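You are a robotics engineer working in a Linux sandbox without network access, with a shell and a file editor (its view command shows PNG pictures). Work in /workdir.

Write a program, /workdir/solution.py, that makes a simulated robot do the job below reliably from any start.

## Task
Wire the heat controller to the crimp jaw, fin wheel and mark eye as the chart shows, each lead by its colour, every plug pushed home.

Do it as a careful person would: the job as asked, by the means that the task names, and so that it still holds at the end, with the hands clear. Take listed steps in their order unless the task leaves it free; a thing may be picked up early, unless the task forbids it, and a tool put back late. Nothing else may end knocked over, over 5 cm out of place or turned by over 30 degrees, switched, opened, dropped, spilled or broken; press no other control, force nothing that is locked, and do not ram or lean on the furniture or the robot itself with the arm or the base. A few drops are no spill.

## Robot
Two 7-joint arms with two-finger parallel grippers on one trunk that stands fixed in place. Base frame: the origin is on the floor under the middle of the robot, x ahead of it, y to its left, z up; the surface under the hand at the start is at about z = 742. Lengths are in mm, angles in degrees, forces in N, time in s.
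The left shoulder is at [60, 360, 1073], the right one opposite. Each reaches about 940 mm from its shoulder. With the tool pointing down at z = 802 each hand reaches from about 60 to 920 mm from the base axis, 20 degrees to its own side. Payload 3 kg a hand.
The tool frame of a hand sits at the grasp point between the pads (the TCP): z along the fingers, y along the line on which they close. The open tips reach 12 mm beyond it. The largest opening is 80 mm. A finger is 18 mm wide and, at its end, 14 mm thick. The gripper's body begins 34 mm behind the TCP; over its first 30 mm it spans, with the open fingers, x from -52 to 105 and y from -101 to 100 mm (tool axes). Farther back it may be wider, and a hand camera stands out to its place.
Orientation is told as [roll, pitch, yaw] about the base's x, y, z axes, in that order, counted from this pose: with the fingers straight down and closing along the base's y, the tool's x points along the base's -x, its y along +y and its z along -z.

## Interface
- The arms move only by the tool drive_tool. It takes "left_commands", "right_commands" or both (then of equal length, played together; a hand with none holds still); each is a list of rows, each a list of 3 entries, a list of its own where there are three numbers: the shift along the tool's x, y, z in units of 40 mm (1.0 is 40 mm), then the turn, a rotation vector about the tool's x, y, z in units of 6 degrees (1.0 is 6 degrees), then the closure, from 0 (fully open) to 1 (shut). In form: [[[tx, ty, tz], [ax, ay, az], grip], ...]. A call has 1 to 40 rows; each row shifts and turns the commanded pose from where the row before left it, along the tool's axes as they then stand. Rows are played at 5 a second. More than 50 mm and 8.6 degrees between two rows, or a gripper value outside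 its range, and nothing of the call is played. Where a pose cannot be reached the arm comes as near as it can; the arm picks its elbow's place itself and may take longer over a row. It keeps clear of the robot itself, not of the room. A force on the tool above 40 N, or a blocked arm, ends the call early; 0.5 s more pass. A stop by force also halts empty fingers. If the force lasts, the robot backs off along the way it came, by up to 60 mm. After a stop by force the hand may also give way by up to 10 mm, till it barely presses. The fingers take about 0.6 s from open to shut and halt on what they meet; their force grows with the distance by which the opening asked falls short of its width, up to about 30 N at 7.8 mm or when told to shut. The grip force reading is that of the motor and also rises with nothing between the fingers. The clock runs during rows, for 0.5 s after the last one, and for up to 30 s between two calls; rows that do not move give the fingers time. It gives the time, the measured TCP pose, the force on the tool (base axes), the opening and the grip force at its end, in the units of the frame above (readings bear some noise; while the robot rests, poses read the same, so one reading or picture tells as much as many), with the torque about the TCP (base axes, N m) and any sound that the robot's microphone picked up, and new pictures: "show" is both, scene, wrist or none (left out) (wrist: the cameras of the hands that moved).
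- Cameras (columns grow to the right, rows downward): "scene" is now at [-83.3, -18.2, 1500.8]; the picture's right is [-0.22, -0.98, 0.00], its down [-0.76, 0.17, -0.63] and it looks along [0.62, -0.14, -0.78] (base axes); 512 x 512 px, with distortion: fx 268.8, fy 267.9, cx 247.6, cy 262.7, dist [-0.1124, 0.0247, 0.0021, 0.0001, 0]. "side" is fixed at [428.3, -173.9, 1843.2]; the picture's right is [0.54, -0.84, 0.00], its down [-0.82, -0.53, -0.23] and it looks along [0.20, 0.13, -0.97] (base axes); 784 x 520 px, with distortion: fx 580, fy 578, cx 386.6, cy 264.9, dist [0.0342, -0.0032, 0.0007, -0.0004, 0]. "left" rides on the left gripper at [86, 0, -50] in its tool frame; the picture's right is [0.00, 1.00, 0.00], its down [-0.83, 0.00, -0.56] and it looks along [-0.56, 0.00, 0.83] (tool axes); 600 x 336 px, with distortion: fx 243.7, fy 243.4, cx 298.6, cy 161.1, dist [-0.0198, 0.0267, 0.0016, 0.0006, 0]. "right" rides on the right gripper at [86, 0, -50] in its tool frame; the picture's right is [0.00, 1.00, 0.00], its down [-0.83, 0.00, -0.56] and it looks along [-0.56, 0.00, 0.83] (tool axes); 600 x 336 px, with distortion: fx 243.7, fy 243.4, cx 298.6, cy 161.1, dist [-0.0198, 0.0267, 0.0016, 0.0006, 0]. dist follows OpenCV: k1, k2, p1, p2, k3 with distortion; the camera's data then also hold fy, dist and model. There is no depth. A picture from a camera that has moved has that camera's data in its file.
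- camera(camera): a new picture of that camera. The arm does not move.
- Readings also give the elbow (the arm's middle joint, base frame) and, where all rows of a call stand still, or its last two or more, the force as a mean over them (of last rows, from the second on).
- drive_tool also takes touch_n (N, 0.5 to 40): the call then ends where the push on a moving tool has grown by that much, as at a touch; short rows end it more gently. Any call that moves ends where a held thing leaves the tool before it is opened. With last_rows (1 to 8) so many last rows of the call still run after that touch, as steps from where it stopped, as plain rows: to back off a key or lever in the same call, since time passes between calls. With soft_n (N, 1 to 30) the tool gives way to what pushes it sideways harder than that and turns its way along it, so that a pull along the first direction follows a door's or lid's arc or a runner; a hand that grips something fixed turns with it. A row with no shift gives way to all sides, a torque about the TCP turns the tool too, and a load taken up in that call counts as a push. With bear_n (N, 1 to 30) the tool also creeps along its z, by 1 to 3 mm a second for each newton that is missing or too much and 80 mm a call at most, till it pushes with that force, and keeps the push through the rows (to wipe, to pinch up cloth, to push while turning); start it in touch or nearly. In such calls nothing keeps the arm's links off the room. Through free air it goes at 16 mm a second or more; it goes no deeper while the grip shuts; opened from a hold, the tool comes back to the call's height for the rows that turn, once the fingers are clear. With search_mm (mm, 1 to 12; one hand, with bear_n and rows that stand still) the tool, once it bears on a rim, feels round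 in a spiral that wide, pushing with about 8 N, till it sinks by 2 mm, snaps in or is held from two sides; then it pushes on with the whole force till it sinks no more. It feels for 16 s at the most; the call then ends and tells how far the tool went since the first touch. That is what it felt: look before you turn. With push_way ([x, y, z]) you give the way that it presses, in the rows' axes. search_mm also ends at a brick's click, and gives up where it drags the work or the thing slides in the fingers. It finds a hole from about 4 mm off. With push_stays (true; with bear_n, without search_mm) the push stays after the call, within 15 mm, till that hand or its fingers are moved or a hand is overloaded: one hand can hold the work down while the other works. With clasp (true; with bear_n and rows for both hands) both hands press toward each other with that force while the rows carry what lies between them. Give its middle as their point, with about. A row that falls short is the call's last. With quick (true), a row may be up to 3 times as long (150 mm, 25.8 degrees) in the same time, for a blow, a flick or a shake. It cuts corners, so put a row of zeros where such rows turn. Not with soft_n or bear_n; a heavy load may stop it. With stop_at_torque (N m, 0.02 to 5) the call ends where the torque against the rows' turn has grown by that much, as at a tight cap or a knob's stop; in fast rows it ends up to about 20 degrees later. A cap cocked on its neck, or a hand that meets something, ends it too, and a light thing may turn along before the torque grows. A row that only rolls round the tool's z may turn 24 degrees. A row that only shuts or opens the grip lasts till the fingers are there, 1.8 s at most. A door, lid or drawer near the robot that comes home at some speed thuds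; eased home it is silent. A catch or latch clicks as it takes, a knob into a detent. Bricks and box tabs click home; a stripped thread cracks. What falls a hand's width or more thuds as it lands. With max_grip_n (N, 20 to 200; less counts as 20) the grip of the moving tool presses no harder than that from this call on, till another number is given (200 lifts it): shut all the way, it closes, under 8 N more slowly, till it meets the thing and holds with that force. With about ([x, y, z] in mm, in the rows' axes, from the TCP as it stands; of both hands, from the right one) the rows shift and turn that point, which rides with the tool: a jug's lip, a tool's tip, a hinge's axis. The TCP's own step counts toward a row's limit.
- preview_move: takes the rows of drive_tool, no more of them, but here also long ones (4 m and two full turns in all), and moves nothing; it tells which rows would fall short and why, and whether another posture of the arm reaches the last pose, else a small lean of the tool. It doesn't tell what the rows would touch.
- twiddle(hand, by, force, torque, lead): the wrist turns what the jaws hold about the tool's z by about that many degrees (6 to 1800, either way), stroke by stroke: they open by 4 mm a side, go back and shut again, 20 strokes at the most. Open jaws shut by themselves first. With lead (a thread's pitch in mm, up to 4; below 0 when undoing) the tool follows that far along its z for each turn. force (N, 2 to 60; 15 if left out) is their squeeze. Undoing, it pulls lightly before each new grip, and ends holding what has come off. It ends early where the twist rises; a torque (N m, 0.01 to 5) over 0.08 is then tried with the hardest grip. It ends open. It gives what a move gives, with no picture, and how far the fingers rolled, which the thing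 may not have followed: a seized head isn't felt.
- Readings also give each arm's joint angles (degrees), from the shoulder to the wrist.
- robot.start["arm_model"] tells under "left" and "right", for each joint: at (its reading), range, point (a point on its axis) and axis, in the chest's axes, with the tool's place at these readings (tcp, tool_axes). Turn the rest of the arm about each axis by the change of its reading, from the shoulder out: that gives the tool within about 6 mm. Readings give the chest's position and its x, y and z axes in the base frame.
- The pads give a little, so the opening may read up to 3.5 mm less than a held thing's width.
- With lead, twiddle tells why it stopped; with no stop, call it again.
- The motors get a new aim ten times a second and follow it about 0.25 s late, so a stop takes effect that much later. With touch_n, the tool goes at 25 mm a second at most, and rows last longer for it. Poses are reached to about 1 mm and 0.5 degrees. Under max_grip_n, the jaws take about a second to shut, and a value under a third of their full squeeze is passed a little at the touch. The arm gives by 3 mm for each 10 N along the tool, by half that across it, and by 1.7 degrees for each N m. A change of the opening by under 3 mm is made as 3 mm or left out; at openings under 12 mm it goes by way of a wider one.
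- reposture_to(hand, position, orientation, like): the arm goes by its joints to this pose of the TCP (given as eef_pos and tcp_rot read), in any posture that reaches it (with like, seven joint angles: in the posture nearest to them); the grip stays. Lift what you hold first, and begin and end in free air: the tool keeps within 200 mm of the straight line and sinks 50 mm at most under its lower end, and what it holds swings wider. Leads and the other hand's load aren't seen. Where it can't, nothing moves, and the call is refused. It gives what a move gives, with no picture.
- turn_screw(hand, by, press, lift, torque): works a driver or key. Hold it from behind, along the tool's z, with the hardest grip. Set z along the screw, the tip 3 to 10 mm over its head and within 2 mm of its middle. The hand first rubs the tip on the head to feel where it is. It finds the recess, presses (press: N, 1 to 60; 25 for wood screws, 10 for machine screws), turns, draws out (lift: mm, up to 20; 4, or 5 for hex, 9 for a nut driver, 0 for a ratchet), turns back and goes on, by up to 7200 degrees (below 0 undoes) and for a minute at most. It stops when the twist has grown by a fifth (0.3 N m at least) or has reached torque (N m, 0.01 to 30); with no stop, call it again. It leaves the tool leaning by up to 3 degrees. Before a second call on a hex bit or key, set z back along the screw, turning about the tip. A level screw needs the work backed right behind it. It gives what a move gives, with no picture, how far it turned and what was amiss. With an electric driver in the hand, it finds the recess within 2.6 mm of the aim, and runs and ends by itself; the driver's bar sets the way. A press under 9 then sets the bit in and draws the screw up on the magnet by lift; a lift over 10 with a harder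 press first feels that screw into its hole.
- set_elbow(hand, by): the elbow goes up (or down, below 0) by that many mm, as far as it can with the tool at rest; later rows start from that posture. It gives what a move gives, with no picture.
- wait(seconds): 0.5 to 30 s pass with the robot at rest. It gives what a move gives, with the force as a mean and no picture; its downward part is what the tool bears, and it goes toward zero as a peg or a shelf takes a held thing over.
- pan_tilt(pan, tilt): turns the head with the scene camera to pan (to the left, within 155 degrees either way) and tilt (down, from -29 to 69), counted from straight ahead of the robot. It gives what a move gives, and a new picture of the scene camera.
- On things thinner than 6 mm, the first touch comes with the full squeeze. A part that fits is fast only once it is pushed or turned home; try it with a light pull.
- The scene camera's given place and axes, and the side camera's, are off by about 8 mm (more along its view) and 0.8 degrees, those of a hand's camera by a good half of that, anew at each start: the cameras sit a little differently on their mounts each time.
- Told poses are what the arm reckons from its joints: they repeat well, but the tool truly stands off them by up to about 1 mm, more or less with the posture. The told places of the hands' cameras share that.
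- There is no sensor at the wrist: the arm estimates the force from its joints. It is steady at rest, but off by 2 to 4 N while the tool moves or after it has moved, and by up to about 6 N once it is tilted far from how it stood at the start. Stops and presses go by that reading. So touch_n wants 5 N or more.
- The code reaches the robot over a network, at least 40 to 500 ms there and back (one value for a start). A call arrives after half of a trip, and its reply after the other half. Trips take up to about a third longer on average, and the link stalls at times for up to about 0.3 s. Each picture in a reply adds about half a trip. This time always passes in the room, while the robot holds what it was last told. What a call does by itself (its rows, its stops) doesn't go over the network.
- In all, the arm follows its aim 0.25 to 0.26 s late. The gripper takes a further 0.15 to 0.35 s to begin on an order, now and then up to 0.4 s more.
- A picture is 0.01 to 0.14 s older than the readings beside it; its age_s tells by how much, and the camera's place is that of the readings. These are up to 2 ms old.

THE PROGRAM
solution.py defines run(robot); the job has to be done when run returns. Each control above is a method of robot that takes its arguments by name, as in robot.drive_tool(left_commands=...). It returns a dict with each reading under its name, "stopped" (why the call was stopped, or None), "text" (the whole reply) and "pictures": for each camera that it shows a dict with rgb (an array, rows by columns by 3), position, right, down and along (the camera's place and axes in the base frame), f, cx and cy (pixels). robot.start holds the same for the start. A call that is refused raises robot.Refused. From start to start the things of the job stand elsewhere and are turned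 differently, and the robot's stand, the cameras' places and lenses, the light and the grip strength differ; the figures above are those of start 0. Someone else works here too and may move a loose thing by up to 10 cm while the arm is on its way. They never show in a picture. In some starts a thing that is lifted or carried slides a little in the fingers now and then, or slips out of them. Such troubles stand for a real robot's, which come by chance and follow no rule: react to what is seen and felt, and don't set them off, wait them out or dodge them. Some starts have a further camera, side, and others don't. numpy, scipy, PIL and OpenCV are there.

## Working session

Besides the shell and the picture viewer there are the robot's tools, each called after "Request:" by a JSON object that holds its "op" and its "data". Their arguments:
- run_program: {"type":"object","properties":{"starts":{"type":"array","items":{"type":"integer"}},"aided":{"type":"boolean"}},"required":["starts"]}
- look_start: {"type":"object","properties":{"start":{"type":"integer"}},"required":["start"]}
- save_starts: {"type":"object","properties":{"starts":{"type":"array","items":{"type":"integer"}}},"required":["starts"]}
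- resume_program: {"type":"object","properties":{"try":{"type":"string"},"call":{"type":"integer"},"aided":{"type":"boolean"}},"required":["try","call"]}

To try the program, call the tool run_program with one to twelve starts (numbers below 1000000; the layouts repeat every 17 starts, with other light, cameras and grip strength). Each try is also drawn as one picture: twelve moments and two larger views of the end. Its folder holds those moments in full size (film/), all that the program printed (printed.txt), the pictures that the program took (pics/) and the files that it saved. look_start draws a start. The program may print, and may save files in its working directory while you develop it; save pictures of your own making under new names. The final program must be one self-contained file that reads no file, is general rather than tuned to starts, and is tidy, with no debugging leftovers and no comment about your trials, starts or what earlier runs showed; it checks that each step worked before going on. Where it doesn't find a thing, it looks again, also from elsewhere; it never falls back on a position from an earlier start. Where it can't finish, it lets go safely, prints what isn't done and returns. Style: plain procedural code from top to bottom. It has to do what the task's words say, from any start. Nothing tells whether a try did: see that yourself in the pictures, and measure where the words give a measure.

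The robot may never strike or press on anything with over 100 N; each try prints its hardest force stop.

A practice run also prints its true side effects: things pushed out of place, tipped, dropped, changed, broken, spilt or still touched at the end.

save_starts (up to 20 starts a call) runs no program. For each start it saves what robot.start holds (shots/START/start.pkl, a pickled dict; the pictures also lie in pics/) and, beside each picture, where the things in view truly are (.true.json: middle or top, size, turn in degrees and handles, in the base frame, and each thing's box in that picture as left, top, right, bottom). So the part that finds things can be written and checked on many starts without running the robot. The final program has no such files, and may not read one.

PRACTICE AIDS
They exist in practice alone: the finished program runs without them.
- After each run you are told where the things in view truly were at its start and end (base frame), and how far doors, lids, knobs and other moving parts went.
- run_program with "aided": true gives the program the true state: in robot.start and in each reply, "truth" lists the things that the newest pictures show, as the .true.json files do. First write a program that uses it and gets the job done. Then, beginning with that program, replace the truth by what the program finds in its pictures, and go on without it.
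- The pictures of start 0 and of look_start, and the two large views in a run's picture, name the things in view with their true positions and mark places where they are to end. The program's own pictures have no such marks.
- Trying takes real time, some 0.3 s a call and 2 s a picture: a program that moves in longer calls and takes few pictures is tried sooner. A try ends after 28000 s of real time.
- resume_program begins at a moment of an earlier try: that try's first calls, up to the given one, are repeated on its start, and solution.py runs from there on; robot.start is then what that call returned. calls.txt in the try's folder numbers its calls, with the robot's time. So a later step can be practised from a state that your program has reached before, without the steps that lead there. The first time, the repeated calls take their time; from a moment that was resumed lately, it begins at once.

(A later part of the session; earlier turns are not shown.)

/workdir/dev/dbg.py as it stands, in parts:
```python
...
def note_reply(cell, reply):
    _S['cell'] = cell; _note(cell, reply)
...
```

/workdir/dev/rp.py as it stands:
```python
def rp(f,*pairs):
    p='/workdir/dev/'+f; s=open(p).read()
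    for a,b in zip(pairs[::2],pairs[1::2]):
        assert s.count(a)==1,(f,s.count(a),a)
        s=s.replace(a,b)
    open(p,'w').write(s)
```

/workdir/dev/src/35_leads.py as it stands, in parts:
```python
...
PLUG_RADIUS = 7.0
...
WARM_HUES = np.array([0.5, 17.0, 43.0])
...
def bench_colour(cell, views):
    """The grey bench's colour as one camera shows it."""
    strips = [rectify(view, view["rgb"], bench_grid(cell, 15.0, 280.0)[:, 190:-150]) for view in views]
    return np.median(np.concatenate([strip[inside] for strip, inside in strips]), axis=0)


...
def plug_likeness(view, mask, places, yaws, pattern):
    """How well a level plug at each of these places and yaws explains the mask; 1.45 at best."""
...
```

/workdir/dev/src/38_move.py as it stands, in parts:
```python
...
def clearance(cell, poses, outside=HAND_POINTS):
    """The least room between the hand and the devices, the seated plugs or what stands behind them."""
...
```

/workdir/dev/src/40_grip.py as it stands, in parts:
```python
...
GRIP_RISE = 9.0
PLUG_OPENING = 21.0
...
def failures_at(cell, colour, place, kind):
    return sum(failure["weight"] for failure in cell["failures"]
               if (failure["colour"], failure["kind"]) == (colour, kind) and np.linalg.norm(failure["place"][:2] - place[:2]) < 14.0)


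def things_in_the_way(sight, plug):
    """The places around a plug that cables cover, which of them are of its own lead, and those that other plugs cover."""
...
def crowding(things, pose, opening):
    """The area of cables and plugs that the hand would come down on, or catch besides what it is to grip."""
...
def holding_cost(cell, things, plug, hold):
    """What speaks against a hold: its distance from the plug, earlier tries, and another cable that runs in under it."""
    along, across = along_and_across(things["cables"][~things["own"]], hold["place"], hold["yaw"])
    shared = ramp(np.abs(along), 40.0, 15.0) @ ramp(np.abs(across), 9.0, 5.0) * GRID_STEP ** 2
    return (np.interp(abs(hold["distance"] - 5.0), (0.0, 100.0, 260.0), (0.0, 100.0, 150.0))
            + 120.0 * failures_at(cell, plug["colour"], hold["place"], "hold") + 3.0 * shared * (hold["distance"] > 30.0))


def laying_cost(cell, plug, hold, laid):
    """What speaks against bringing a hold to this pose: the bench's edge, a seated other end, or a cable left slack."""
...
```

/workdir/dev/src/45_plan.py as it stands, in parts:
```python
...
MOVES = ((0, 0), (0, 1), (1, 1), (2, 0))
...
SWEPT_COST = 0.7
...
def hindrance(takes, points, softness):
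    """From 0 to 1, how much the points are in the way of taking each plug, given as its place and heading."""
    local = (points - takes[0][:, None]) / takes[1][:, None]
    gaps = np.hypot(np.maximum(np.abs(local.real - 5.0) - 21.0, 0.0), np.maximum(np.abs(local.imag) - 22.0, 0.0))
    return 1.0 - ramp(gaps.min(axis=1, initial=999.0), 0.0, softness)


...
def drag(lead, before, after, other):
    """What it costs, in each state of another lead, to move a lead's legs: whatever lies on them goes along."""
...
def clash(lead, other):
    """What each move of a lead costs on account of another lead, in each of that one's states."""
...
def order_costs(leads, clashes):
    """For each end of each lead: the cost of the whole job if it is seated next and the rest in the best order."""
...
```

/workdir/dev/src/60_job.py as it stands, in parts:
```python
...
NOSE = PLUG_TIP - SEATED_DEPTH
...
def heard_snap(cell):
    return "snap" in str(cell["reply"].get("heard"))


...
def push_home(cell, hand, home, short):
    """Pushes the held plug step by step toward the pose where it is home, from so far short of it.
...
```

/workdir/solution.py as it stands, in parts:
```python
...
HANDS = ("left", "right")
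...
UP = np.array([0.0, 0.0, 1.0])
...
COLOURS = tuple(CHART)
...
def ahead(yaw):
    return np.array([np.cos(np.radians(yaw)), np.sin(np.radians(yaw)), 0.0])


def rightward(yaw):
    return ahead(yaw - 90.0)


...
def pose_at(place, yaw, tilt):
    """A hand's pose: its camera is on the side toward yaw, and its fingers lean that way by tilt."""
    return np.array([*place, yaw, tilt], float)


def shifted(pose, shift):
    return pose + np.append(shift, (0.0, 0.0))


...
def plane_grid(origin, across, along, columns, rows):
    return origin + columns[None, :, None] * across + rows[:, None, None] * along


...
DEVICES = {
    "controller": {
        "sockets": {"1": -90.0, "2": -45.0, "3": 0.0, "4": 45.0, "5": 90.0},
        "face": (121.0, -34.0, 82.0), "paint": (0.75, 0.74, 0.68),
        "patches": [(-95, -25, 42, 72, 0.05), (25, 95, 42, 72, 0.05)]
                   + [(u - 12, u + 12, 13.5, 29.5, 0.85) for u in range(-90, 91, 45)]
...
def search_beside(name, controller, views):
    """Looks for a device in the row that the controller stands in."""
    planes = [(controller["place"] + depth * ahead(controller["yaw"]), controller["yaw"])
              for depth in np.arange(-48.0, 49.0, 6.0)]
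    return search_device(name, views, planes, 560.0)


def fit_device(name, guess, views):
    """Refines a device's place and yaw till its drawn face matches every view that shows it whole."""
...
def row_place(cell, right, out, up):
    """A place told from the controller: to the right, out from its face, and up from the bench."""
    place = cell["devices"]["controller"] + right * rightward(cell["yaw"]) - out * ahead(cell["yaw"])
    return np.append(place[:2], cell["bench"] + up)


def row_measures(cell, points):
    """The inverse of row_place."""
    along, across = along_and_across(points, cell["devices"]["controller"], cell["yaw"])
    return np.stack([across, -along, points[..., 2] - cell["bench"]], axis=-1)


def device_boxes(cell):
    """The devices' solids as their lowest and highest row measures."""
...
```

```bash
cd /workdir/dev && cat src/55_look.py; sed -n 1,210p src/60_job.py
```

```text
# ---------------------------------------------------------------- looking round

def find_devices(cell):
    """Sets up the cameras and finds the four devices. Tells whether it did."""
    pictures, errors = [], {hand: [] for hand in HANDS}

    def look_from(poses):
        drive(cell, {hand: [pose] for hand, pose in zip(HANDS, poses)}, opening=FULL_OPENING, look=True)
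        for hand in cell["reply"].get("pictures") or {}:
            pictures.append((hand, cell["reply"]["pictures"][hand]))
            errors[hand].append(find_mount_error(cell["reply"], hand))
            best = sorted(errors[hand], key=lambda fit: -fit[1])[:3]
            cell["mount"][hand] = np.median([error for error, _ in best], axis=0)
        return [make_view(picture, cell["mount"][hand]) for hand, picture in pictures]

    controller = None
    for x, z, pairs in ((480.0, 1000.0, ((40.0, -400.0), (300.0, -130.0))), (430.0, 960.0, ((170.0, -260.0), (420.0, 0.0)))):
        for pair in pairs:
            views = look_from([pose_at((x, y, z), 180.0, -20.0) for y in pair])
        controller = fit_device("controller", search_controller(views), views)
        if controller and controller["score"] > 0.8:
            break
    else:
        return False
    cell.update(devices={"controller": controller["place"]}, yaw=controller["yaw"],
                bench=controller["place"][2] - SOCKET_HEIGHT)

    for out, up, pairs in ((140.0, 195.0, ((-130.0, 330.0), (-300.0, 130.0))), (190.0, 165.0, ((-380.0, 420.0), (-200.0, 230.0)))):
        first = len(pictures)
        for pair in pairs:
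            views = look_from([pose_at(row_place(cell, right, out, up), cell["yaw"] + 180.0, -22.0) for right in pair])
        fits = {name: fit_device(name, controller if name == "controller" else search_beside(name, controller, views[first:]),
                                 views) for name in DEVICES}
        if all(fit and fit["score"] > 0.72 for fit in fits.values()):
            cell.update(devices={name: fit["place"] for name, fit in fits.items()},
                        yaw=float(np.median([fit["yaw"] for fit in fits.values()])),
                        bench=float(np.median([fit["place"][2] for fit in fits.values()])) - SOCKET_HEIGHT)
            cell["white"] = {hand: bench_colour(cell, [view for view, (owner, _) in zip(views, pictures) if owner == hand])
                             for hand in HANDS}
            return True
    return False


def rest_pose(cell, hand):
    """Where a hand waits, clear of the work and of the other hand."""
    return pose_at((560.0, 520.0 * SIDE[hand], cell["bench"] + 250.0), 35.0 * SIDE[hand], 20.0)


def survey_pose(cell, hand, number):
    """One of the two poses from which a hand looks down on its half of the bench; they vary from round to round."""
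    right = {"left": (-290.0, -100.0), "right": (100.0, 300.0)}[hand][number]
    return pose_at(row_place(cell, right + cell["sway"], 115.0 + 30.0 * number, 215.0), cell["yaw"], 22.0)


def rise(cell, hand):
    """Takes a hand gently from where it worked to free air above the devices; where it is held, it first gives way."""
    give = np.zeros(3)
    for push in (12.0, 16.0, 22.0):
        if height_of(cell, hand) > 190.0:
            return
        here, idle = shifted(cell["pose"][hand], give), np.array(cell["reply"][hand + "_contact_force"])
        _, out, up = row_measures(cell, here[:3])
        high = shifted(here, (215.0 - up) * UP - max(110.0 - out, 0.0) * ahead(cell["yaw"]))
        if not drive(cell, {hand: [here, shifted(here, max(95.0 - up, 0.0) * UP), high]}, stride=10.0, touch_n=push):
            pull = cell["reply"][hand + "_contact_force"] - idle
            give = 15.0 * pull / (np.linalg.norm(pull) + 3.0)
            set_opening(cell, hand, PLUG_OPENING)


def travel(cell, hand, goal):
    """Takes an empty hand through free air to a pose, by a change of posture where it can't get there otherwise."""
    rise(cell, hand)
    if not drive(cell, {hand: [goal]}) or not lower_elbow(cell, hand):
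        take_posture(cell, hand, goal)


def survey_bench(cell):
    """Looks down on the whole bench from two places with each hand, and gives the sights."""
    views = []
    for number in (0, 1):
        poses = {hand: [survey_pose(cell, hand, number)] for hand in HANDS}
        if not drive(cell, poses, opening=FULL_OPENING, look=True):
            for hand in HANDS:
                travel(cell, hand, poses[hand][0])
        views += [view_of(cell, hand) for hand in HANDS]
    if not cell["seated"]:
        cell["hue limits"] = learn_hue_limits(cell, views)
    return [read_bench(cell, view) for view in views]


def colour_by_fingers(cell, hand):
    """Where colour shows about each finger's pad that is too thick for a cable on the bench."""
    view, (place, axes) = view_of(cell, hand), cell["frame"][hand]
    coloured = (colour_measures(view)[2] > 0.25).astype(np.uint8)
    thick = (cv2.distanceTransform(coloured, cv2.DIST_L2, 5) > 4.7).astype(np.float32)
    across = cell["reply"][hand + "_opening"] / 2 + np.arange(-5.0, 9.0, 0.5)
    ledges = [plane_grid(place - 6.0 * axes[:, 2], side * axes[:, 1], axes[:, 0], across, np.arange(-15.0, 10.0))
              for side in (1.0, -1.0)]
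    return sample(view, thick, np.array(ledges)).reshape(2, -1)


def laden_side(cell, hand):
    """The way toward the finger on which a cable hangs, or None. Such a cable goes along when the hand moves."""
    thick = colour_by_fingers(cell, hand)
    if thick.mean(axis=1).max() > 0.006 and not cell["reply"]["stopped"]:
        aside = shifted(cell["pose"][hand], 25.0 * UP - 30.0 * ahead(cell["yaw"] + 40.0))
        drive(cell, {hand: [aside]}, stride=5.0, look=True, touch_n=9.0)
        thick = np.minimum(thick, colour_by_fingers(cell, hand))
    shares = thick.mean(axis=1)
    return cell["frame"][hand][1][:, 1] * (1.0, -1.0)[np.argmax(shares)] if shares.max() > 0.006 else None


def shows_seated(cell, sights, seat):
    """Whether some sight shows a plug of the right colour at its place in a socket."""
    home = seat["grip"][:3] + GRIP_BACK * ahead(cell["yaw"]) - GRIP_RISE * UP
    for sight in sights:
        if project(sight["view"], home)[2]:
            plug = fit_plug(sight["view"], sight["masks"][seat["colour"]], home)
            if plug["score"] > 0.8 and abs(wrap(plug["yaw"] - cell["yaw"])) < 20.0:
                return True
    return False


# ---------------------------------------------------------------- handling a plug

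NOSE = PLUG_TIP - SEATED_DEPTH
FIRM_PUSH = 29.0


def look_closely(cell, hand, sights, plug):
    """Holds the camera over a plug. Gives the sight and the plug in it, or None if it isn't there any more."""
    right, out, _ = row_measures(cell, plug["place"] - 20.0 * ahead(plug["yaw"]))
    hover = pose_at(row_place(cell, right, max(out + 25.0, 85.0), 125.0), cell["yaw"], 27.0)
    way = [shifted(hover, 70.0 * UP), hover]
    if not drive(cell, {hand: way}, opening=FULL_OPENING, look=True):
        travel(cell, hand, shifted(hover, 90.0 * UP))
        drive(cell, {hand: way}, look=True)
    sight = read_bench(cell, view_of(cell, hand))
    sight["covered"] = merge_sights([sight] + sights)["covered"]
    lower_elbow(cell, hand)
    near = [other for other in sight["plugs"]
            if other["colour"] == plug["colour"] and np.linalg.norm(other["place"] - plug["place"]) < 30.0]
    return sight, min(near, key=lambda other: np.linalg.norm(other["place"] - plug["place"]) - 60.0 * other["score"],
                      default=None)


def approach(cell, hand, grip):
    """The poses from where the hand is to just above a grip."""
    here, above = cell["pose"][hand], shifted(grip, 26.0 * UP)
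    for height in (70.0, 110.0, 170.0):
        way = [shifted(here, max(grip[2] + height - here[2], 0.0) * UP), shifted(grip, height * UP), above]
        if clearance(cell, [here] + way) > 4.0:
            break
    return way


def lower_fingers(cell, hand, grip, feel, slack):
    """Lowers the open fingers to a grip, by way of the bench if they are to feel for it.

    Tells whether they got there, or were stopped by no more than the slack above it.
    """
    drop = fingertip_drop(grip[4])
    spare = grip[2] - drop - cell["bench"]
    doubt = 2.0 if cell["felt"] else 4.0
    goal = shifted(grip, -(spare + doubt + 2.5) * UP) if feel else grip
    if drive(cell, {hand: [goal]}, stride=3.0, touch_n=6.5):
        return not feel
    level = cell["frame"][hand][0][2] - drop
    if not cell["reply"]["stopped"] or level > cell["bench"] + max(doubt, spare + slack):
        return False
    if level > cell["bench"] + doubt:
        return True
    if feel and hand not in cell["felt"]:
        cell["felt"][hand] = level
        cell["bench"] = float(np.mean(list(cell["felt"].values())))
    return drive(cell, {hand: [pose_at((*grip[:2], level + drop + spare), *grip[3:])]})


def take(cell, hand, plug, grip, opening, hold=None):
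    """Grips a plug, or its cable at a hold, after a last look. Gives the opening then, or None."""
    drive(cell, {hand: approach(cell, hand, grip)}, opening=opening, stride=25.0, look=True)
    if np.linalg.norm(cell["frame"][hand][0] - grip[:3] - 26.0 * UP) > 4.0:
        return None
    view = view_of(cell, hand)
    mask = lead_masks(cell, view, slack=8.0)[plug["colour"]]
    if opening == CABLE_OPENING:
        across = np.arange(-8.0, 8.1, 0.5)
        strip = plane_grid(np.append(grip[:2], cell["bench"] + 3.0), rightward(grip[3]), ahead(grip[3]), across, np.arange(-6.0, 6.1))
        shares = sample(view, mask, strip).mean(axis=0)
        if shares.sum() < 4.0:
            return None
        grip = shifted(grip, np.average(across, weights=shares) * rightward(grip[3]))
    else:
        seen = fit_plug(view, mask, plug["place"])
        turned = wrap(seen["yaw"] - plug["yaw"])
        if seen["score"] < 0.7 or abs(turned) > 12.0 or np.linalg.norm(seen["place"] - plug["place"]) > 7.0:
            return None
        grip = grip + np.append(seen["place"] - plug["place"], (turned, 0.0))
    if abs(cell["reply"][hand + "_opening"] - opening) > 2.0:
        set_opening(cell, hand, opening)
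    drive(cell, {hand: [shifted(grip, 17.0 * UP)]})
    if not lower_fingers(cell, hand, grip, hand not in cell["felt"] or opening == CABLE_OPENING, 4.5 if hold else 1.0):
        return None
    return set_opening(cell, hand, 0.0)


def tip_off(cell, hand, side):
    """Leans the hand over and back, so that a cable slides off the finger on that side. Tells whether there was room."""
    step = cell["frame"][hand][1].T @ np.cross(side, UP)
    leaning = Rotation.from_rotvec(54.0 * step, degrees=True).apply(HAND_POINTS)
    if height_of(cell, hand) < 120.0 or clearance(cell, [cell["pose"][hand]], leaning) < 8.0:
        return False
    rows = [[[0, 0, 0], (way * step).tolist(), cell["closure"][hand]] for way in [1.0] * 9 + [0.0] * 4 + [-1.0] * 9]
    note_reply(cell, cell["robot"].drive_tool(**{hand + "_commands": rows}, touch_n=15.0, show="wrist"))
    adopt_pose(cell, hand, cell["pose"][hand][3])
    return True


def let_go(cell, hand, opening):
    """Opens the fingers and draws them up clear. A cable that catches on them is tipped off, or laid down again."""
    for _ in range(4):
        set_opening(cell, hand, opening)
        here, idle = cell["pose"][hand], np.array(cell["reply"][hand + "_contact_force"])
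        at_sockets = row_measures(cell, here[:3])[1] < 60.0
        clear = shifted(here, max(cell["bench"] + 110.0 - here[2], 30.0) * UP - 15.0 * at_sockets * ahead(cell["yaw"]))
        drive(cell, {hand: [shifted(here, 18.0 * UP), clear]}, stride=5.0, look=True, touch_n=9.0)
        side = laden_side(cell, hand)
        if side is not None and tip_off(cell, hand, side):
            side = laden_side(cell, hand)
        if side is None:
            if not cell["reply"]["stopped"]:
                return
            pull = (cell["reply"][hand + "_contact_force"] - idle) * [1.0, 1.0, 0.0]
            side = pull / (np.linalg.norm(pull) + 1.0)
        way = [clear, shifted(here, 4.0 * UP), shifted(here, 4.0 * UP + 25.0 * side)]
        drive(cell, {hand: way if clearance(cell, way) > 3.0 else way[:2]}, stride=5.0, touch_n=9.0)
        opening = opening if at_sockets else 60.0


def lay_down(cell, hand, opening):
    """Lowers what the hand holds onto the bench under it and lets go."""
    here = cell["pose"][hand]
    low = pose_at((*here[:2], cell["bench"] + fingertip_drop(here[4]) + 2.0), *here[3:])
    drive(cell, {hand: [low]}, stride=4.0, touch_n=7.0)
    let_go(cell, hand, opening)


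def holds_something(cell, hand):
    return cell["reply"][hand + "_opening"] > 1.5


def carry(cell, hand, way, look=False):
    """Carries what the hand holds along a way, and tells whether it got there; if it is held back, it gives way a little."""
    start = cell["pose"][hand]
    if drive(cell, {hand: way}, stride=12.0, look=look, touch_n=13.0) and holds_something(cell, hand):
        return True
    if holds_something(cell, hand):
        here = cell["pose"][hand]
        back = np.append(start[:2] - here[:2], 0.0)
        eased = shifted(here, back * min(45.0 / (np.linalg.norm(back) + 1.0), 1.0))
        if clearance(cell, [here, eased]) > 3.0:
            drive(cell, {hand: [eased]}, stride=12.0, touch_n=13.0)
    return False


def put_back(cell, hand, grip, opening):
    """Lays what the hand still holds down: where it is if there is room, else where it was taken."""
    if not holds_something(cell, hand):
        let_go(cell, hand, 40.0)
        return
    here = cell["pose"][hand]
    if row_measures(cell, here[:3])[1] < 100.0 or clearance(cell, [here, np.append(here[:2], np.append(grip[2], here[3:]))]) < 4.0:
        height = max(here[2], grip[2] + CARRY_RISE)
        drive(cell, {hand: [shifted(here, (height - here[2]) * UP), shifted(grip, (height - grip[2]) * UP)]},
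              stride=12.0, touch_n=13.0)
    lay_down(cell, hand, opening)


def shift_plug(cell, hand, plug, way):
    """Moves a plug in one of the shifting ways. Tells whether it did."""
    width = take(cell, hand, plug, way["grip"], way["opening"], way["hold"])
    if width is None or not (1.5 < width < 6.0 if way["opening"] == CABLE_OPENING else 9.0 < width < 15.2):
        let_go(cell, hand, way["opening"] + 3.0)
        return False
    opening = 42.0 if way["opening"] == CABLE_OPENING else FREE_OPENING
    if not carry(cell, hand, way["carry"]):
        put_back(cell, hand, way["grip"], 42.0)
        return False
    lay_down(cell, hand, opening)
    return True


def held_tip(cell, hand, view, colour):
    """How far the held plug's tip stands before the TCP, or None if the picture doesn't show it held."""
    mask = lead_masks(cell, view, slack=8.0)[colour]
    place, axes = cell["frame"][hand]
    yaw, backs = pose_of((place, axes), cell["yaw"])[3], np.arange(-4.0, 18.0, 0.25)
    along, across = np.meshgrid(np.arange(-5.75, 6.0, 0.5), np.arange(-3.0, 3.1, 1.0))
    edge = place + (PLUG_RADIUS - GRIP_RISE) * UP + (along[..., None] + 7.0) * ahead(yaw) + across[..., None] * rightward(yaw)
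    steps = [(sample(view, mask, edge + back * ahead(yaw)) * -np.sign(along)).mean() * 2 for back in backs]
    return PLUG_TIP + backs[np.argmax(steps)] if max(steps) > 0.4 else None


def heard_snap(cell):
    return "snap" in str(cell["reply"].get("heard"))


def ease_off(cell, hand):
    """Takes the push off a hand that presses toward the devices."""
    forward = ahead(cell["yaw"])
    ahead_by = (cell["pose"][hand][:3] - cell["frame"][hand][0]) @ forward
    if ahead_by > 1.0:
        drive(cell, {hand: [shifted(cell["pose"][hand], (1.0 - ahead_by) * forward)]}, stride=4.0, pressing=True)


def push_home(cell, hand, home, short):
    """Pushes the held plug step by step toward the pose where it is home, from so far short of it.

    Ends at the snap, under a firm push or where the plug bears on the rim. Tells whether it snapped.
    """
    forward, idle = ahead(cell["yaw"]), np.array(cell["reply"][hand + "_contact_force"])
    while short > -16.0:
        stopped = not drive(cell, {hand: [shifted(home, -short * forward)]}, stride=2.0, pressing=True)
        left = (home[:3] - cell["frame"][hand][0]) @ forward
        force = (idle - cell["reply"][hand + "_contact_force"]) @ forward
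        if heard_snap(cell) or stopped or force > FIRM_PUSH or (force > 9.0 and left > NOSE - 1.5) or left < -NOSE:
            break
        short -= min(2.5, (FIRM_PUSH + 3.0 - force) / 5.0)
    snapped = heard_snap(cell)
    ease_off(cell, hand)
    return snapped
```

```bash
cd /workdir/dev && sed -n 211,410p src/60_job.py; cat rp.py
```

```text
def feel_home(cell, hand, home):
    """Feels round for the hole with a plug that bears on the rim, and pushes on. Tells whether it snapped in."""
    way = cell["frame"][hand][1].T @ ahead(cell["yaw"])
    note_reply(cell, cell["robot"].drive_tool(**{hand + "_commands": [[[0, 0, 0], [0, 0, 0], 1.0]] * 3},
                                              bear_n=FIRM_PUSH, search_mm=8.0, push_way=way.tolist()))
    adopt_pose(cell, hand, cell["yaw"])
    short = (home[:3] - cell["frame"][hand][0]) @ ahead(cell["yaw"])
    return bool(cell["reply"]["stopped"]) and (heard_snap(cell) or (short < NOSE - 2.5 and push_home(cell, hand, home, short)))


def insert(cell, hand, colour, socket, height):
    """Lines the held plug up with its socket and pushes it home, or else draws it back. Tells whether it stays in."""
    forward, before = ahead(cell["yaw"]), cell["pose"][hand]
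    view = view_of(cell, hand)
    tip = held_tip(cell, hand, view, colour)
    mouth = find_socket(cell, view, socket, np.append(socket_place(cell, socket)[:2], height - GRIP_RISE))
    if tip is None or mouth is None or not 12.0 < cell["reply"][hand + "_opening"] < 15.0 or not 27.5 < tip < 42.0:
        return False
    entry = pose_at(mouth - tip * forward + GRIP_RISE * UP, cell["yaw"], WORK_TILT)
    near = shifted(entry, -5.0 * forward)
    if drive(cell, {hand: [shifted(entry, -14.0 * forward), near]}, stride=5.0, touch_n=10.0):
        miss = near[:3] - cell["frame"][hand][0]
        home = shifted(entry, NOSE * forward + 0.6 * (miss - (miss @ forward) * forward))
        snapped = push_home(cell, hand, home, NOSE - 2.0) or feel_home(cell, hand, home)
        place = cell["frame"][hand][0]
        place = place + ((mouth - place) @ forward - SEATED_DEPTH - GRIP_BACK) * forward
        cell["seats"][socket] = {"colour": colour, "hand": hand, "grip": pose_at(place, cell["yaw"], WORK_TILT)}
        if snapped:
            cell["seated"].add(socket)
        if snapped or not drive(cell, {hand: [shifted(cell["pose"][hand], -NOSE * forward)]}, stride=2.0, touch_n=16.0):
            return True
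    drive(cell, {hand: [shifted(cell["pose"][hand], -15.0 * forward), before]}, stride=6.0)
    return False


def press_again(cell, socket):
    """Grips a seated plug and presses it home once more; if the fingers find none, the socket counts as empty again."""
    hand, grip = cell["seats"][socket]["hand"], cell["seats"][socket]["grip"]
    if not drive(cell, {hand: approach(cell, hand, grip)}, opening=FREE_OPENING, stride=25.0):
        return
    if drive(cell, {hand: [grip]}, stride=4.0, touch_n=8.0):
        if set_opening(cell, hand, 0.0) > 8.0:
            push_home(cell, hand, grip, -2.5)
            cell["seated"].add(socket)
        else:
            cell["seated"].discard(socket)
            del cell["seats"][socket]
    let_go(cell, hand, FREE_OPENING)


def plug_in(cell, hand, plug, socket):
    """Takes a plug from the bench and pushes it home in the socket. Tells whether it did."""
    width = take(cell, hand, plug, grip_pose(cell, plug), PLUG_OPENING)
    if width is None or not 12.0 < width < 15.0:
        let_go(cell, hand, PLUG_OPENING + 3.0)
        note_failure(cell, plug["colour"], plug["place"], "plug")
        return False
    grip, height = cell["pose"][hand], cell["frame"][hand][0][2] + SOCKET_HEIGHT - PLUG_RADIUS
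    way = carry_way(cell, grip, socket)
    if way and carry(cell, hand, way, look=True) and insert(cell, hand, plug["colour"], socket, height):
        let_go(cell, hand, FREE_OPENING)
        if socket not in cell["seated"]:
            press_again(cell, socket)
        cell["shifts"][plug["colour"]] = []
        return socket in cell["seated"]
    put_back(cell, hand, grip, FREE_OPENING)
    note_failure(cell, plug["colour"], plug["place"], "plug", 0.5)
    return False


# ---------------------------------------------------------------- the job

ROUNDS = 80


def attempt(cell, hand, sights, plug, socket, spot):
    """Has one hand plug a plug in, or move it to the spot if one is given. Tells whether the other hand need not try."""
    sight, seen = look_closely(cell, hand, sights, plug)
    if seen is None:
        note_failure(cell, plug["colour"], plug["place"], "look")
        return True
    if np.linalg.norm(seen["place"] - plug["place"]) < 8.0 and abs(wrap(seen["yaw"] - plug["yaw"])) < 10.0:
        seen["score"] = max(seen["score"], plug["score"])
    if spot is None:
        if not ready_to_plug(cell, sight, seen, socket):
            note_failure(cell, plug["colour"], plug["place"], "plug")
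            return True
        grip = grip_pose(cell, seen)
        way = approach(cell, hand, grip) + [grip] + carry_way(cell, grip, socket) + [socket_pose(cell, socket, -16.0)]
        if not in_reach(cell, hand, way):
            return False
        plug_in(cell, hand, seen, socket)
        return True
    for way, _ in zip(shifting_ways(cell, sight, seen, spot), range(14)):
        if in_reach(cell, hand, approach(cell, hand, way["grip"]) + [way["grip"]] + way["carry"] + [way["laid"]]):
            shift_plug(cell, hand, seen, way)
            note_failure(cell, plug["colour"], way["hold"]["place"], "hold")
            return True
    return False


def work_on(cell, sights, plug, socket, spot):
    """Makes a move with the nearer hand, or else with the other one if that isn't too far from its side."""
    sides = np.array([plug["place"][1], (spot["place"] if spot else socket_place(cell, socket))[1]])
    if spot:
        cell["shifts"][plug["colour"]].append(spot["place"])
    for rank, hand in enumerate(sorted(HANDS, key=lambda hand: -SIDE[hand] * sides.mean())):
        if rank == 0 or (SIDE[hand] * sides).min() > -220.0:
            idle = HANDS[1 - HANDS.index(hand)]
            travel(cell, idle, rest_pose(cell, idle))
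            settled = attempt(cell, hand, sights, plug, socket, spot)
            travel(cell, hand, survey_pose(cell, hand, 0))
            if settled:
                return
    note_failure(cell, plug["colour"], plug["place"], *(("look", 0.2) if spot else ("plug", 1.0)))


def try_seats(cell, sockets):
    """Has the hands that brought plugs to these sockets try them again. Tells whether all was as it was thought to be."""
    before = set(cell["seated"])
    for hand, idle in (HANDS, HANDS[::-1]):
        own = [socket for socket in sockets if socket in cell["seats"] and cell["seats"][socket]["hand"] == hand]
        if own:
            travel(cell, idle, rest_pose(cell, idle))
            travel(cell, hand, survey_pose(cell, hand, 0))
            for socket in sorted(own, key=lambda socket: -SIDE[hand] * socket_place(cell, socket)[1]):
                press_again(cell, socket)
                lower_elbow(cell, hand)
            travel(cell, hand, survey_pose(cell, hand, 0))
    return cell["seated"] == before


def wire_all(cell):
    """Surveys the bench and makes one move, round after round; once all plugs are in, it presses each home again."""
    for hand in HANDS:
        take_posture(cell, hand, shifted(survey_pose(cell, hand, 0), 25.0 * UP))
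    pressed = False
    for number in range(ROUNDS):
        cell["sway"] = (0.0, 40.0, -40.0)[number % 3]
        sights = survey_bench(cell)
        doubtful = [socket for socket, seat in cell["seats"].items()
                    if shows_seated(cell, sights, seat) != (socket in cell["seated"])]
        if not try_seats(cell, doubtful):
            pressed = False
        elif len(cell["seated"]) < 2 * len(CHART):
            move = choose_move(cell, merge_sights(sights))
            if move:
                work_on(cell, sights, *move)
        elif not pressed:
            pressed = try_seats(cell, list(cell["seats"]))
        else:
            return


def stand_clear(cell):
    """Lays down what a hand still holds, and takes both hands away from the work."""
    for hand in HANDS:
        if cell["closure"][hand] == 1.0 and holds_something(cell, hand):
            lay_down(cell, hand, FREE_OPENING)
        travel(cell, hand, rest_pose(cell, hand))


def run(robot):
    cell = {
        "robot": robot,
        "frame": {},                                    # each hand's measured place and axes
        "aim": {}, "pose": {},                          # what it was last told, as a frame and as a pose
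        "closure": dict.fromkeys(HANDS, 0.0),
        "mount": {},                                    # how far its camera stands off the told place
        "bench": BENCH_NOMINAL, "felt": {},             # the bench's height, and what each hand felt it to be
        "sway": 0.0,                                    # how far aside this round's survey is made
        "seats": {},                                    # the sockets that a plug was pushed at
        "seated": set(),                                # those where it is home
        "failures": [],                                 # looks and grips that came to nothing
        "shifts": {colour: [] for colour in COLOURS},   # where a lead's loose plugs were moved to
    }
    note_reply(cell, robot.start)
    for hand in HANDS:
        adopt_pose(cell, hand, 180.0)
    if not find_devices(cell):
        print("Not done: the devices were not found, so no lead is plugged in.")
        return
    try:
        wire_all(cell)
    except robot.Refused as refusal:
        print(f"Stopped, as a move was refused: {refusal}")
    stand_clear(cell)
    for colour, sockets in CHART.items():
        for socket in sockets:
            if socket not in cell["seated"]:
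                print(f"Not done: the {colour} lead is not plugged into {socket[0]} {socket[1]}.")
def rp(f,*pairs):
    p='/workdir/dev/'+f; s=open(p).read()
    for a,b in zip(pairs[::2],pairs[1::2]):
        assert s.count(a)==1,(f,s.count(a),a)
        s=s.replace(a,b)
    open(p,'w').write(s)
```

```bash
cd /workdir/dev && cat > e13.py <<'EOF'
from rp import rp
rp('src/35_leads.py',
'''    """For each colour, the share of each pixel that such a lead covers; what is thick is judged as a plug, the rest as cable."""
''','''    """For each colour, the share of each pixel that such a lead covers; what is thick is judged as a plug."""
''',
'''    fit = minimize(lambda v: -plug_likeness(view, mask, np.array([[v[0], v[1], guess[2]]]), v[2:], pattern)[0], start,
                   method="Nelder-Mead", options={"initial_simplex": start + np.vstack([np.zeros(3), np.diag([1.5, 1.5, 7])]),
                                                  "xatol": 0.1, "fatol": 0.002})
''','''    simplex = start + np.vstack([np.zeros(3), np.diag([1.5, 1.5, 7])])
    fit = minimize(lambda v: -plug_likeness(view, mask, np.array([[v[0], v[1], guess[2]]]), v[2:], pattern)[0], start,
                   method="Nelder-Mead", options={"initial_simplex": simplex, "xatol": 0.1, "fatol": 0.002})
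''',
'''    """The hues where red gives way to orange and orange to yellow, each for plugs and for cables, whose shade differs."""
''','''    """The hues where red gives way to orange and orange to yellow, for plugs and for cables, whose shades differ."""
''',
'''            parts = [plane_grid(plug["place"], rightward(plug["yaw"]), ahead(plug["yaw"]), np.arange(-half, half + 0.1),
                                np.arange(rear, front)) for rear, front, half in ((-13.0, 5.0, 4.0), (-60.0, -35.0, 8.0))]
''','''            parts = [plane_grid(plug["place"], rightward(plug["yaw"]), ahead(plug["yaw"]),
                                np.arange(-half, half + 0.1), np.arange(rear, front))
                     for rear, front, half in ((-13.0, 5.0, 4.0), (-60.0, -35.0, 8.0))]
''',
'''    support = np.sqrt(np.exp(-((samples[:, 0, None, None] - WARM_HUES - shifts[:, None]) / 5.0) ** 2).sum(axis=0)).sum(axis=1)
''','''    nearness = np.exp(-((samples[:, 0, None, None] - WARM_HUES - shifts[:, None]) / 5.0) ** 2)
    support = np.sqrt(nearness.sum(axis=0)).sum(axis=1)
''',
'''    ranges = np.array([np.linalg.norm(grid - sight["view"]["place"], axis=2) + 1e4 * ~sight["inside"] for sight in sights])
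''','''    ranges = np.array([np.linalg.norm(grid - sight["view"]["place"], axis=2) + 1e4 * ~sight["inside"]
                       for sight in sights])
''',
'''    """The lower lead, the upper lead and the place of each crossing: the lower one has a gap, filled by the upper one."""
''','''    """The lower lead, the upper lead and the place of each crossing: the upper one fills a gap in the lower one."""
''',
'''            filled, upper = max((np.count_nonzero(numbers[upper][between]), upper) for upper in COLOURS if upper != lower)
''','''            filled, upper = max((np.count_nonzero(numbers[upper][between]), upper)
                                for upper in COLOURS if upper != lower)
''')
rp('src/38_move.py',
'''    reached = np.inf
    for _ in range(3):
        note_reply(cell, cell["robot"].drive_tool(**{hand + "_commands": [[[0, 0, 0], [0, 0, 0], cell["closure"][hand]]]}))
''','''    rows, reached = [[[0, 0, 0], [0, 0, 0], cell["closure"][hand]]], np.inf
    for _ in range(3):
        note_reply(cell, cell["robot"].drive_tool(**{hand + "_commands": rows}))
''')
rp('src/40_grip.py',
'''    return sum(failure["weight"] for failure in cell["failures"]
               if (failure["colour"], failure["kind"]) == (colour, kind) and np.linalg.norm(failure["place"][:2] - place[:2]) < 14.0)
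''','''    return sum(failure["weight"] for failure in cell["failures"]
               if (failure["colour"], failure["kind"]) == (colour, kind)
               and np.linalg.norm(failure["place"][:2] - place[:2]) < 14.0)
''',
'''    """The places around a plug that cables cover, which of them are of its own lead, and those that other plugs cover."""
''','''    """The places around a plug that cables cover, which of them are its own lead's, and those of other plugs."""
''',
'''    own = np.concatenate([np.full(len(places), colour == plug["colour"]) for colour, places in sight["covered"].items()])
''','''    own = np.concatenate([np.full(len(places), colour == plug["colour"])
                          for colour, places in sight["covered"].items()])
''',
'''    """Whether a plug can be taken as it lies and brought straight to its socket; less room will do once shifts were tried."""
''','''    """Whether a plug can be taken as it lies and brought to its socket; less room will do once it was shifted."""
''',
'''            and abs(grip[3] - cell["yaw"]) < 85.0 and crowding(things_in_the_way(sight, plug), grip, PLUG_OPENING) < leeway
''','''            and abs(grip[3] - cell["yaw"]) < 85.0
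            and crowding(things_in_the_way(sight, plug), grip, PLUG_OPENING) < leeway
''',
'''    """What speaks against a hold: its distance from the plug, earlier tries, and another cable that runs in under it."""
''','''    """What speaks against a hold: its distance from the plug, having been used, and a cable that runs in under it."""
''',
'''            + 120.0 * failures_at(cell, plug["colour"], hold["place"], "hold") + 3.0 * shared * (hold["distance"] > 30.0))
''','''            + 120.0 * failures_at(cell, plug["colour"], hold["place"], "hold")
            + 3.0 * shared * (hold["distance"] > 30.0))
''',
'''    """The poses from a grip to where the plug is laid; it is first drawn back from under cables and from the devices."""
''','''    """The poses from a grip to where the plug is laid; it is first drawn back, clear of cables and devices."""
''',
'''            cost = holding_cost(cell, things, plug, hold) + weight * crowding(things, grip, opening) + 0.5 * abs(tilt - 15.0)
''','''            cost = (holding_cost(cell, things, plug, hold) + weight * crowding(things, grip, opening)
                    + 0.5 * abs(tilt - 15.0))
''',
'''                ways.append({"cost": cost + 0.2 * np.abs([turned, flip, detour]).sum() + laying_cost(cell, plug, hold, laid),
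''','''                turning = 0.2 * np.abs([turned, flip, detour]).sum()
                ways.append({"cost": cost + turning + laying_cost(cell, plug, hold, laid),
''')
rp('src/45_plan.py',
'''    """The cost of bringing an end to a goal past the other leg, or of shoving it back along its own: either twists the lead."""
''','''    """The cost of twisting a lead, by bringing an end past the other leg or by shoving it back along its own."""
''',
'''    overhangs = [np.add.outer([lead["homes"][end] + 14j for end in (0, 1) if state >> end & 1], np.arange(-90.0, 91.0, 30.0)).ravel()
                 for state in range(4)]
''','''    overhangs = [np.add.outer([lead["homes"][end] + 14j for end in (0, 1) if state >> end & 1],
                              np.arange(-90.0, 91.0, 30.0)).ravel() for state in range(4)]
''',
'''    faces = np.concatenate([np.arange(low[0] - 15.0, high[0] + 25.0, 20.0) - 1j * (high[1] - 6.0) for low, high in device_boxes(cell)])
    own = np.array([hindrance(takes[:, [move]], np.concatenate([legs[state][1 - end, :12], overhangs[state], faces]), 20.0)[0]
                    for move, (state, end) in enumerate(MOVES)])
''','''    faces = np.concatenate([np.arange(low[0] - 15.0, high[0] + 25.0, 20.0) - 1j * (high[1] - 6.0)
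                            for low, high in device_boxes(cell)])
    nearby = [np.concatenate([legs[state][1 - end, :12], overhangs[state], faces]) for state, end in MOVES]
    own = np.array([hindrance(takes[:, [move]], near, 20.0)[0] for move, near in enumerate(nearby)])
''',
'''            "state": sum(1 << end for end in (0, 1) if end not in plugs), "lay": {"ends": ends, "heads": heads, "bend": bend},
''','''            "state": sum(1 << end for end in (0, 1) if end not in plugs),
            "lay": {"ends": ends, "heads": heads, "bend": bend},
''',
'''    """The loose plugs whose leg crosses this end's, each with the crossing nearest to the plugs and the cost of passing it.
''','''    """The loose plugs whose leg crosses this end's, each with the foremost crossing and the cost of passing it.
''',
'''            changed[index, other], changed[other, index] = clash(trial[index], leads[other]), clash(dict(leads[other], under=[lead["colour"]]), trial[index])
            lying = [state == leads[other]["state"] for state, _ in MOVES]
            cost += SWEPT_COST * hindrance(leads[other]["takes"][:, lying], swept, 10.0).sum()
            cost += drag(lead, lead["legs"][lead["state"]], trial[index]["legs"][lead["state"]], leads[other])[leads[other]["state"]]
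            cost += 1.5 * hindrance(np.array([[spot], [lay["heads"][end]]]), leads[other]["points"][leads[other]["state"]], 25.0)[0]
        place = row_place(cell, spot.real, -spot.imag, PLUG_RADIUS)
        yield cost + order_costs(trial, changed).min(), {"place": place, "yaw": cell["yaw"] + 0.6 * np.angle(lay["heads"][end] / 1j, deg=True)}
''','''            neighbour, state = leads[other], leads[other]["state"]
            changed[index, other] = clash(trial[index], neighbour)
            changed[other, index] = clash(dict(neighbour, under=[lead["colour"]]), trial[index])
            lying = [move[0] == state for move in MOVES]
            cost += SWEPT_COST * hindrance(neighbour["takes"][:, lying], swept, 10.0).sum()
            cost += drag(lead, lead["legs"][lead["state"]], trial[index]["legs"][lead["state"]], neighbour)[state]
            cost += 1.5 * hindrance(np.array([[spot], [lay["heads"][end]]]), neighbour["points"][state], 25.0)[0]
        place = row_place(cell, spot.real, -spot.imag, PLUG_RADIUS)
        yaw = cell["yaw"] + 0.6 * np.angle(lay["heads"][end] / 1j, deg=True)
        yield cost + order_costs(trial, changed).min(), {"place": place, "yaw": yaw}
''',
'''    ends = [(index, end, plug, lead["sockets"][end]) for index, lead in enumerate(leads) for end, plug in lead["plugs"].items()]
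''','''    ends = [(index, end, plug, lead["sockets"][end])
            for index, lead in enumerate(leads) for end, plug in lead["plugs"].items()]
''')
rp('src/55_look.py',
'''    for x, z, pairs in ((480.0, 1000.0, ((40.0, -400.0), (300.0, -130.0))), (430.0, 960.0, ((170.0, -260.0), (420.0, 0.0)))):
''','''    for x, z, pairs in ((480.0, 1000.0, ((40.0, -400.0), (300.0, -130.0))),
                        (430.0, 960.0, ((170.0, -260.0), (420.0, 0.0)))):
''',
'''    for out, up, pairs in ((140.0, 195.0, ((-130.0, 330.0), (-300.0, 130.0))), (190.0, 165.0, ((-380.0, 420.0), (-200.0, 230.0)))):
''','''    for out, up, pairs in ((140.0, 195.0, ((-130.0, 330.0), (-300.0, 130.0))),
                           (190.0, 165.0, ((-380.0, 420.0), (-200.0, 230.0)))):
''',
'''        fits = {name: fit_device(name, controller if name == "controller" else search_beside(name, controller, views[first:]),
                                 views) for name in DEVICES}
''','''        guesses = {name: controller if name == "controller" else search_beside(name, controller, views[first:])
                   for name in DEVICES}
        fits = {name: fit_device(name, guess, views) for name, guess in guesses.items()}
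''',
'''            cell["white"] = {hand: bench_colour(cell, [view for view, (owner, _) in zip(views, pictures) if owner == hand])
                             for hand in HANDS}
''','''            own = {hand: [view for view, (owner, _) in zip(views, pictures) if owner == hand] for hand in HANDS}
            cell["white"] = {hand: bench_colour(cell, own[hand]) for hand in HANDS}
''')
rp('src/60_job.py',
'''        strip = plane_grid(np.append(grip[:2], cell["bench"] + 3.0), rightward(grip[3]), ahead(grip[3]), across, np.arange(-6.0, 6.1))
''','''        strip = plane_grid(np.append(grip[:2], cell["bench"] + 3.0), rightward(grip[3]), ahead(grip[3]),
                           across, np.arange(-6.0, 6.1))
''',
'''    """Leans the hand over and back, so that a cable slides off the finger on that side. Tells whether there was room."""
''','''    """Leans the hand over and back, so that a cable slides off that side's finger. Tells whether there was room."""
''',
'''    """Carries what the hand holds along a way, and tells whether it got there; if it is held back, it gives way a little."""
''','''    """Carries what the hand holds along a way, and tells whether it got there; if held back, it gives way a little."""
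''',
'''    here = cell["pose"][hand]
    if row_measures(cell, here[:3])[1] < 100.0 or clearance(cell, [here, np.append(here[:2], np.append(grip[2], here[3:]))]) < 4.0:
''','''    here = cell["pose"][hand]
    below = pose_at((*here[:2], grip[2]), *here[3:])
    if row_measures(cell, here[:3])[1] < 100.0 or clearance(cell, [here, below]) < 4.0:
''',
'''    edge = place + (PLUG_RADIUS - GRIP_RISE) * UP + (along[..., None] + 7.0) * ahead(yaw) + across[..., None] * rightward(yaw)
''','''    top = place + (PLUG_RADIUS - GRIP_RISE) * UP
    edge = top + (along[..., None] + 7.0) * ahead(yaw) + across[..., None] * rightward(yaw)
''',
'''    short = (home[:3] - cell["frame"][hand][0]) @ ahead(cell["yaw"])
    return bool(cell["reply"]["stopped"]) and (heard_snap(cell) or (short < NOSE - 2.5 and push_home(cell, hand, home, short)))
''','''    if not cell["reply"]["stopped"]:
        return False
    short = (home[:3] - cell["frame"][hand][0]) @ ahead(cell["yaw"])
    return heard_snap(cell) or (short < NOSE - 2.5 and push_home(cell, hand, home, short))
''',
'''    """Has one hand plug a plug in, or move it to the spot if one is given. Tells whether the other hand need not try."""
''','''    """Has a hand plug a plug in, or move it to the spot if one is given. Tells whether the other need not try."""
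''',
'''    """Has the hands that brought plugs to these sockets try them again. Tells whether all was as it was thought to be."""
''','''    """Has the hands that brought plugs to these sockets press them again. Tells whether all was as expected."""
''')
EOF
python e13.py && awk 'length>120{print FILENAME":"FNR": "$0}' src/*.py; ./build.sh clean; python -m pyflakes ../solution.py 2>&1 | head; cat mv.py; cat dbg.py | head -80; ls ../; ls ../runs 2>/dev/null | tail -30
```

```text
1677 ../solution.py
python3.13: No module named pyflakes
from pl import *
for a in sys.argv[1:]:
    r,k=a.split(':'); S=surveys(r)
    for k in (range(len(S)-1) if k=='*' else [int(k)]):
        ds=S[k]; c=dict(ds[0]['cell']); c['shifts']={k:v if isinstance(v,list) else [] for k,v in c['shifts'].items()}
        ov=merge_sights([sight_of(d) for d in ds]); leads=[foresee(c,model_lead(c,ov,k)) for k in COLOURS]
        W=[(l['colour'][0]+'LR'[e],float(w[2])) for l in leads for e in l['plugs'] for w in weaves_at(c,leads,ov['crossings'],l,e)]
        if a[-1]=='*':
            if any(w[1]<0 for w in W): print(r,k,W)
            continue
        m=choose_move(c,ov); print(r,k,m[0]['colour'],np.round(flat(c,m[0]['place'])),np.round(flat(c,m[2]['place'])) if m[2] else m[1],W)


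import pickle, time, functools
_T = open('trace.txt', 'w'); _S = {'n': 0, 'depth': 0, 'cell': None, 'truth': None, 'short': []}
def _f(x):
    if isinstance(x, np.ndarray): return str(np.round(x, 1).tolist()) if x.size < 8 else 'arr'
    if isinstance(x, (float, np.floating)): return f'{x:.2f}'
    if isinstance(x, dict):
        if 'robot' in x: return ''
        if 'covered' in x: return 'sight(' + ' '.join(_f(p) for p in x['plugs'] if p['score'] > 0.8) + ')'
        if 'rgb' in x: return 'view'
        if 'grip' in x: return f"way(d{x['hold']['distance']:.0f} c{x['cost']:.0f} {_f(x['grip'])}->{_f(x['laid'])})"
        if 'colour' in x: return f"{x['colour'][0]}<{x['place'][0]:.0f},{x['place'][1]:.0f},{x['yaw']:.0f};{x['score']:.2f}>"
        return '{' + ','.join(f'{k}:{_f(v)}' for k, v in x.items()) + '}'
    if isinstance(x, (list, tuple)): return '[' + ','.join(_f(v) for v in x) + ']'
    return str(x)
def _log(*a): print('  ' * _S['depth'], *a, file=_T, flush=True)
def _wrap(name, args=True, short=False):
    f = globals()[name]
    @functools.wraps(f)
    def g(*a, **k):
        _log('>', name, '' if name == 'carry' else ' '.join(_f(x) for x in a if not (isinstance(x, dict) and 'covered' in x or isinstance(x, list) and name == 'look_closely')) if args else ''); _S['depth'] += 1; t = time.process_time()
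        try: r = f(*a, **k)
        finally: _S['depth'] -= 1
        _log('<', name, _f(r), f'cpu{time.process_time()-t:.1f}')
        if short: _S['short'].append(f"{name[:2]}:{[x for x in a if isinstance(x, dict) and 'colour' in x][0]['colour'][0]}{a[1][0].upper()}{'+' if r else '-'}")
        return r
    globals()[name] = g
class _Robot:
    def __init__(s, r): s.r = r; s.start = r.start; s.Refused = r.Refused
    def __getattr__(s, name):
        def call(**k):
            _S['n'] += 1
            try: r = getattr(s.r, name)(**k)
            except s.r.Refused as e: _log('#', _S['n'], name, 'REFUSED', str(e)[:200]); raise
            if name == 'preview_move': _log('#', _S['n'], 'preview', r['text'][:260].replace('\n', '|')); return r
            hs = [h for h in HANDS if h + '_commands' in k or k.get('hand') == h]
            extra = [l[:230] for l in r['text'].split('\n') if not l.startswith(('left_', 'right_', 'right joints', 'left joints', 'chest', 'head ', 'time_s'))]
            _log('#', _S['n'], name[:5], r.get('time_s'), *[f"{h[0]} {np.round(pose_of(told_frame(r, h), 0), 1).tolist()} F{r[h+'_contact_force']} o{r[h+'_opening']} J{np.round(r[h+'_joint angles']).astype(int).tolist()}".replace(', ', ',') for h in hs], *extra)
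            for cam, p in (r.get('pictures') or {}).items():
                c = _S['cell'] or {}
                d = dict(p); d['rgb'] = cv2.imencode('.jpg', np.asarray(p['rgb']), [cv2.IMWRITE_JPEG_QUALITY, 95, cv2.IMWRITE_JPEG_SAMPLING_FACTOR, cv2.IMWRITE_JPEG_SAMPLING_FACTOR_444])[1]
                d.update(state={k: v for k, v in r.items() if k not in ('pictures', 'truth')}, cam=cam, n=_S['n'], truth=r.get('truth'), cell={k: v for k, v in c.items() if k not in ('robot', 'reply')})
                pickle.dump(d, open('log.pk', 'ab'))
            if r.get('truth') and len(hs) == 1 and _S['cell'] and _S['cell']['closure'][hs[0]] == 1.0:
                place, axes = told_frame(r, hs[0]); yaw = pose_of((place, axes), 0)[3]
                near = [t for t in r['truth'] if 'plug' in t['name'] and np.linalg.norm(t['centre'] - place) < 30]
                for t in near: _log('  true in hand', t['name'], _f(np.array([*along_and_across(np.array(t['centre']), place, yaw), t['centre'][2] - place[2]])), 'yaw', round(wrap(t['yaw'] + 90 - yaw)), 'tilt', t.get('tilt'))
            return r
        return call
_note = note_reply
def note_reply(cell, reply):
    _S['cell'] = cell; _note(cell, reply)
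for _n in ('find_devices', 'take_posture', 'choose_move', 'feel_home', 'press_again', 'laden_side', 'tip_off', 'put_back', 'carry', 'look_closely', 'take', 'lower_fingers', 'held_tip', 'find_socket', 'push_home', 'insert', 'lay_down'): _wrap(_n, args=_n not in ('merge_sights',))
for _n in ('plug_in', 'shift_plug'): _wrap(_n, short=True)
_run = run
def run(robot):
    try: _run(_Robot(robot))
    finally:
        c = _S['cell']; _log(_f({k: c.get(k) for k in ('devices', 'yaw', 'bench', 'felt', 'mount', 'white', 'hue limits')}))
        print(len(c['seated']), 'seated;', ' '.join(_S['short']))
__pycache__
dev
pics
runs
shots
solution.py
start0
013_start40
013_start46
014_start24
015_start34
015_start37
015_start39
015_start41
015_start43
015_start47
015_start48
015_start49
016_start100
016_start104
016_start109
016_start111
016_start115
016_start118
017_start118
018_start118
019_start119
019_start120
019_start122
019_start123
019_start124
019_start125
019_start127
019_start129
019_start130
019_start131
019_start133
```

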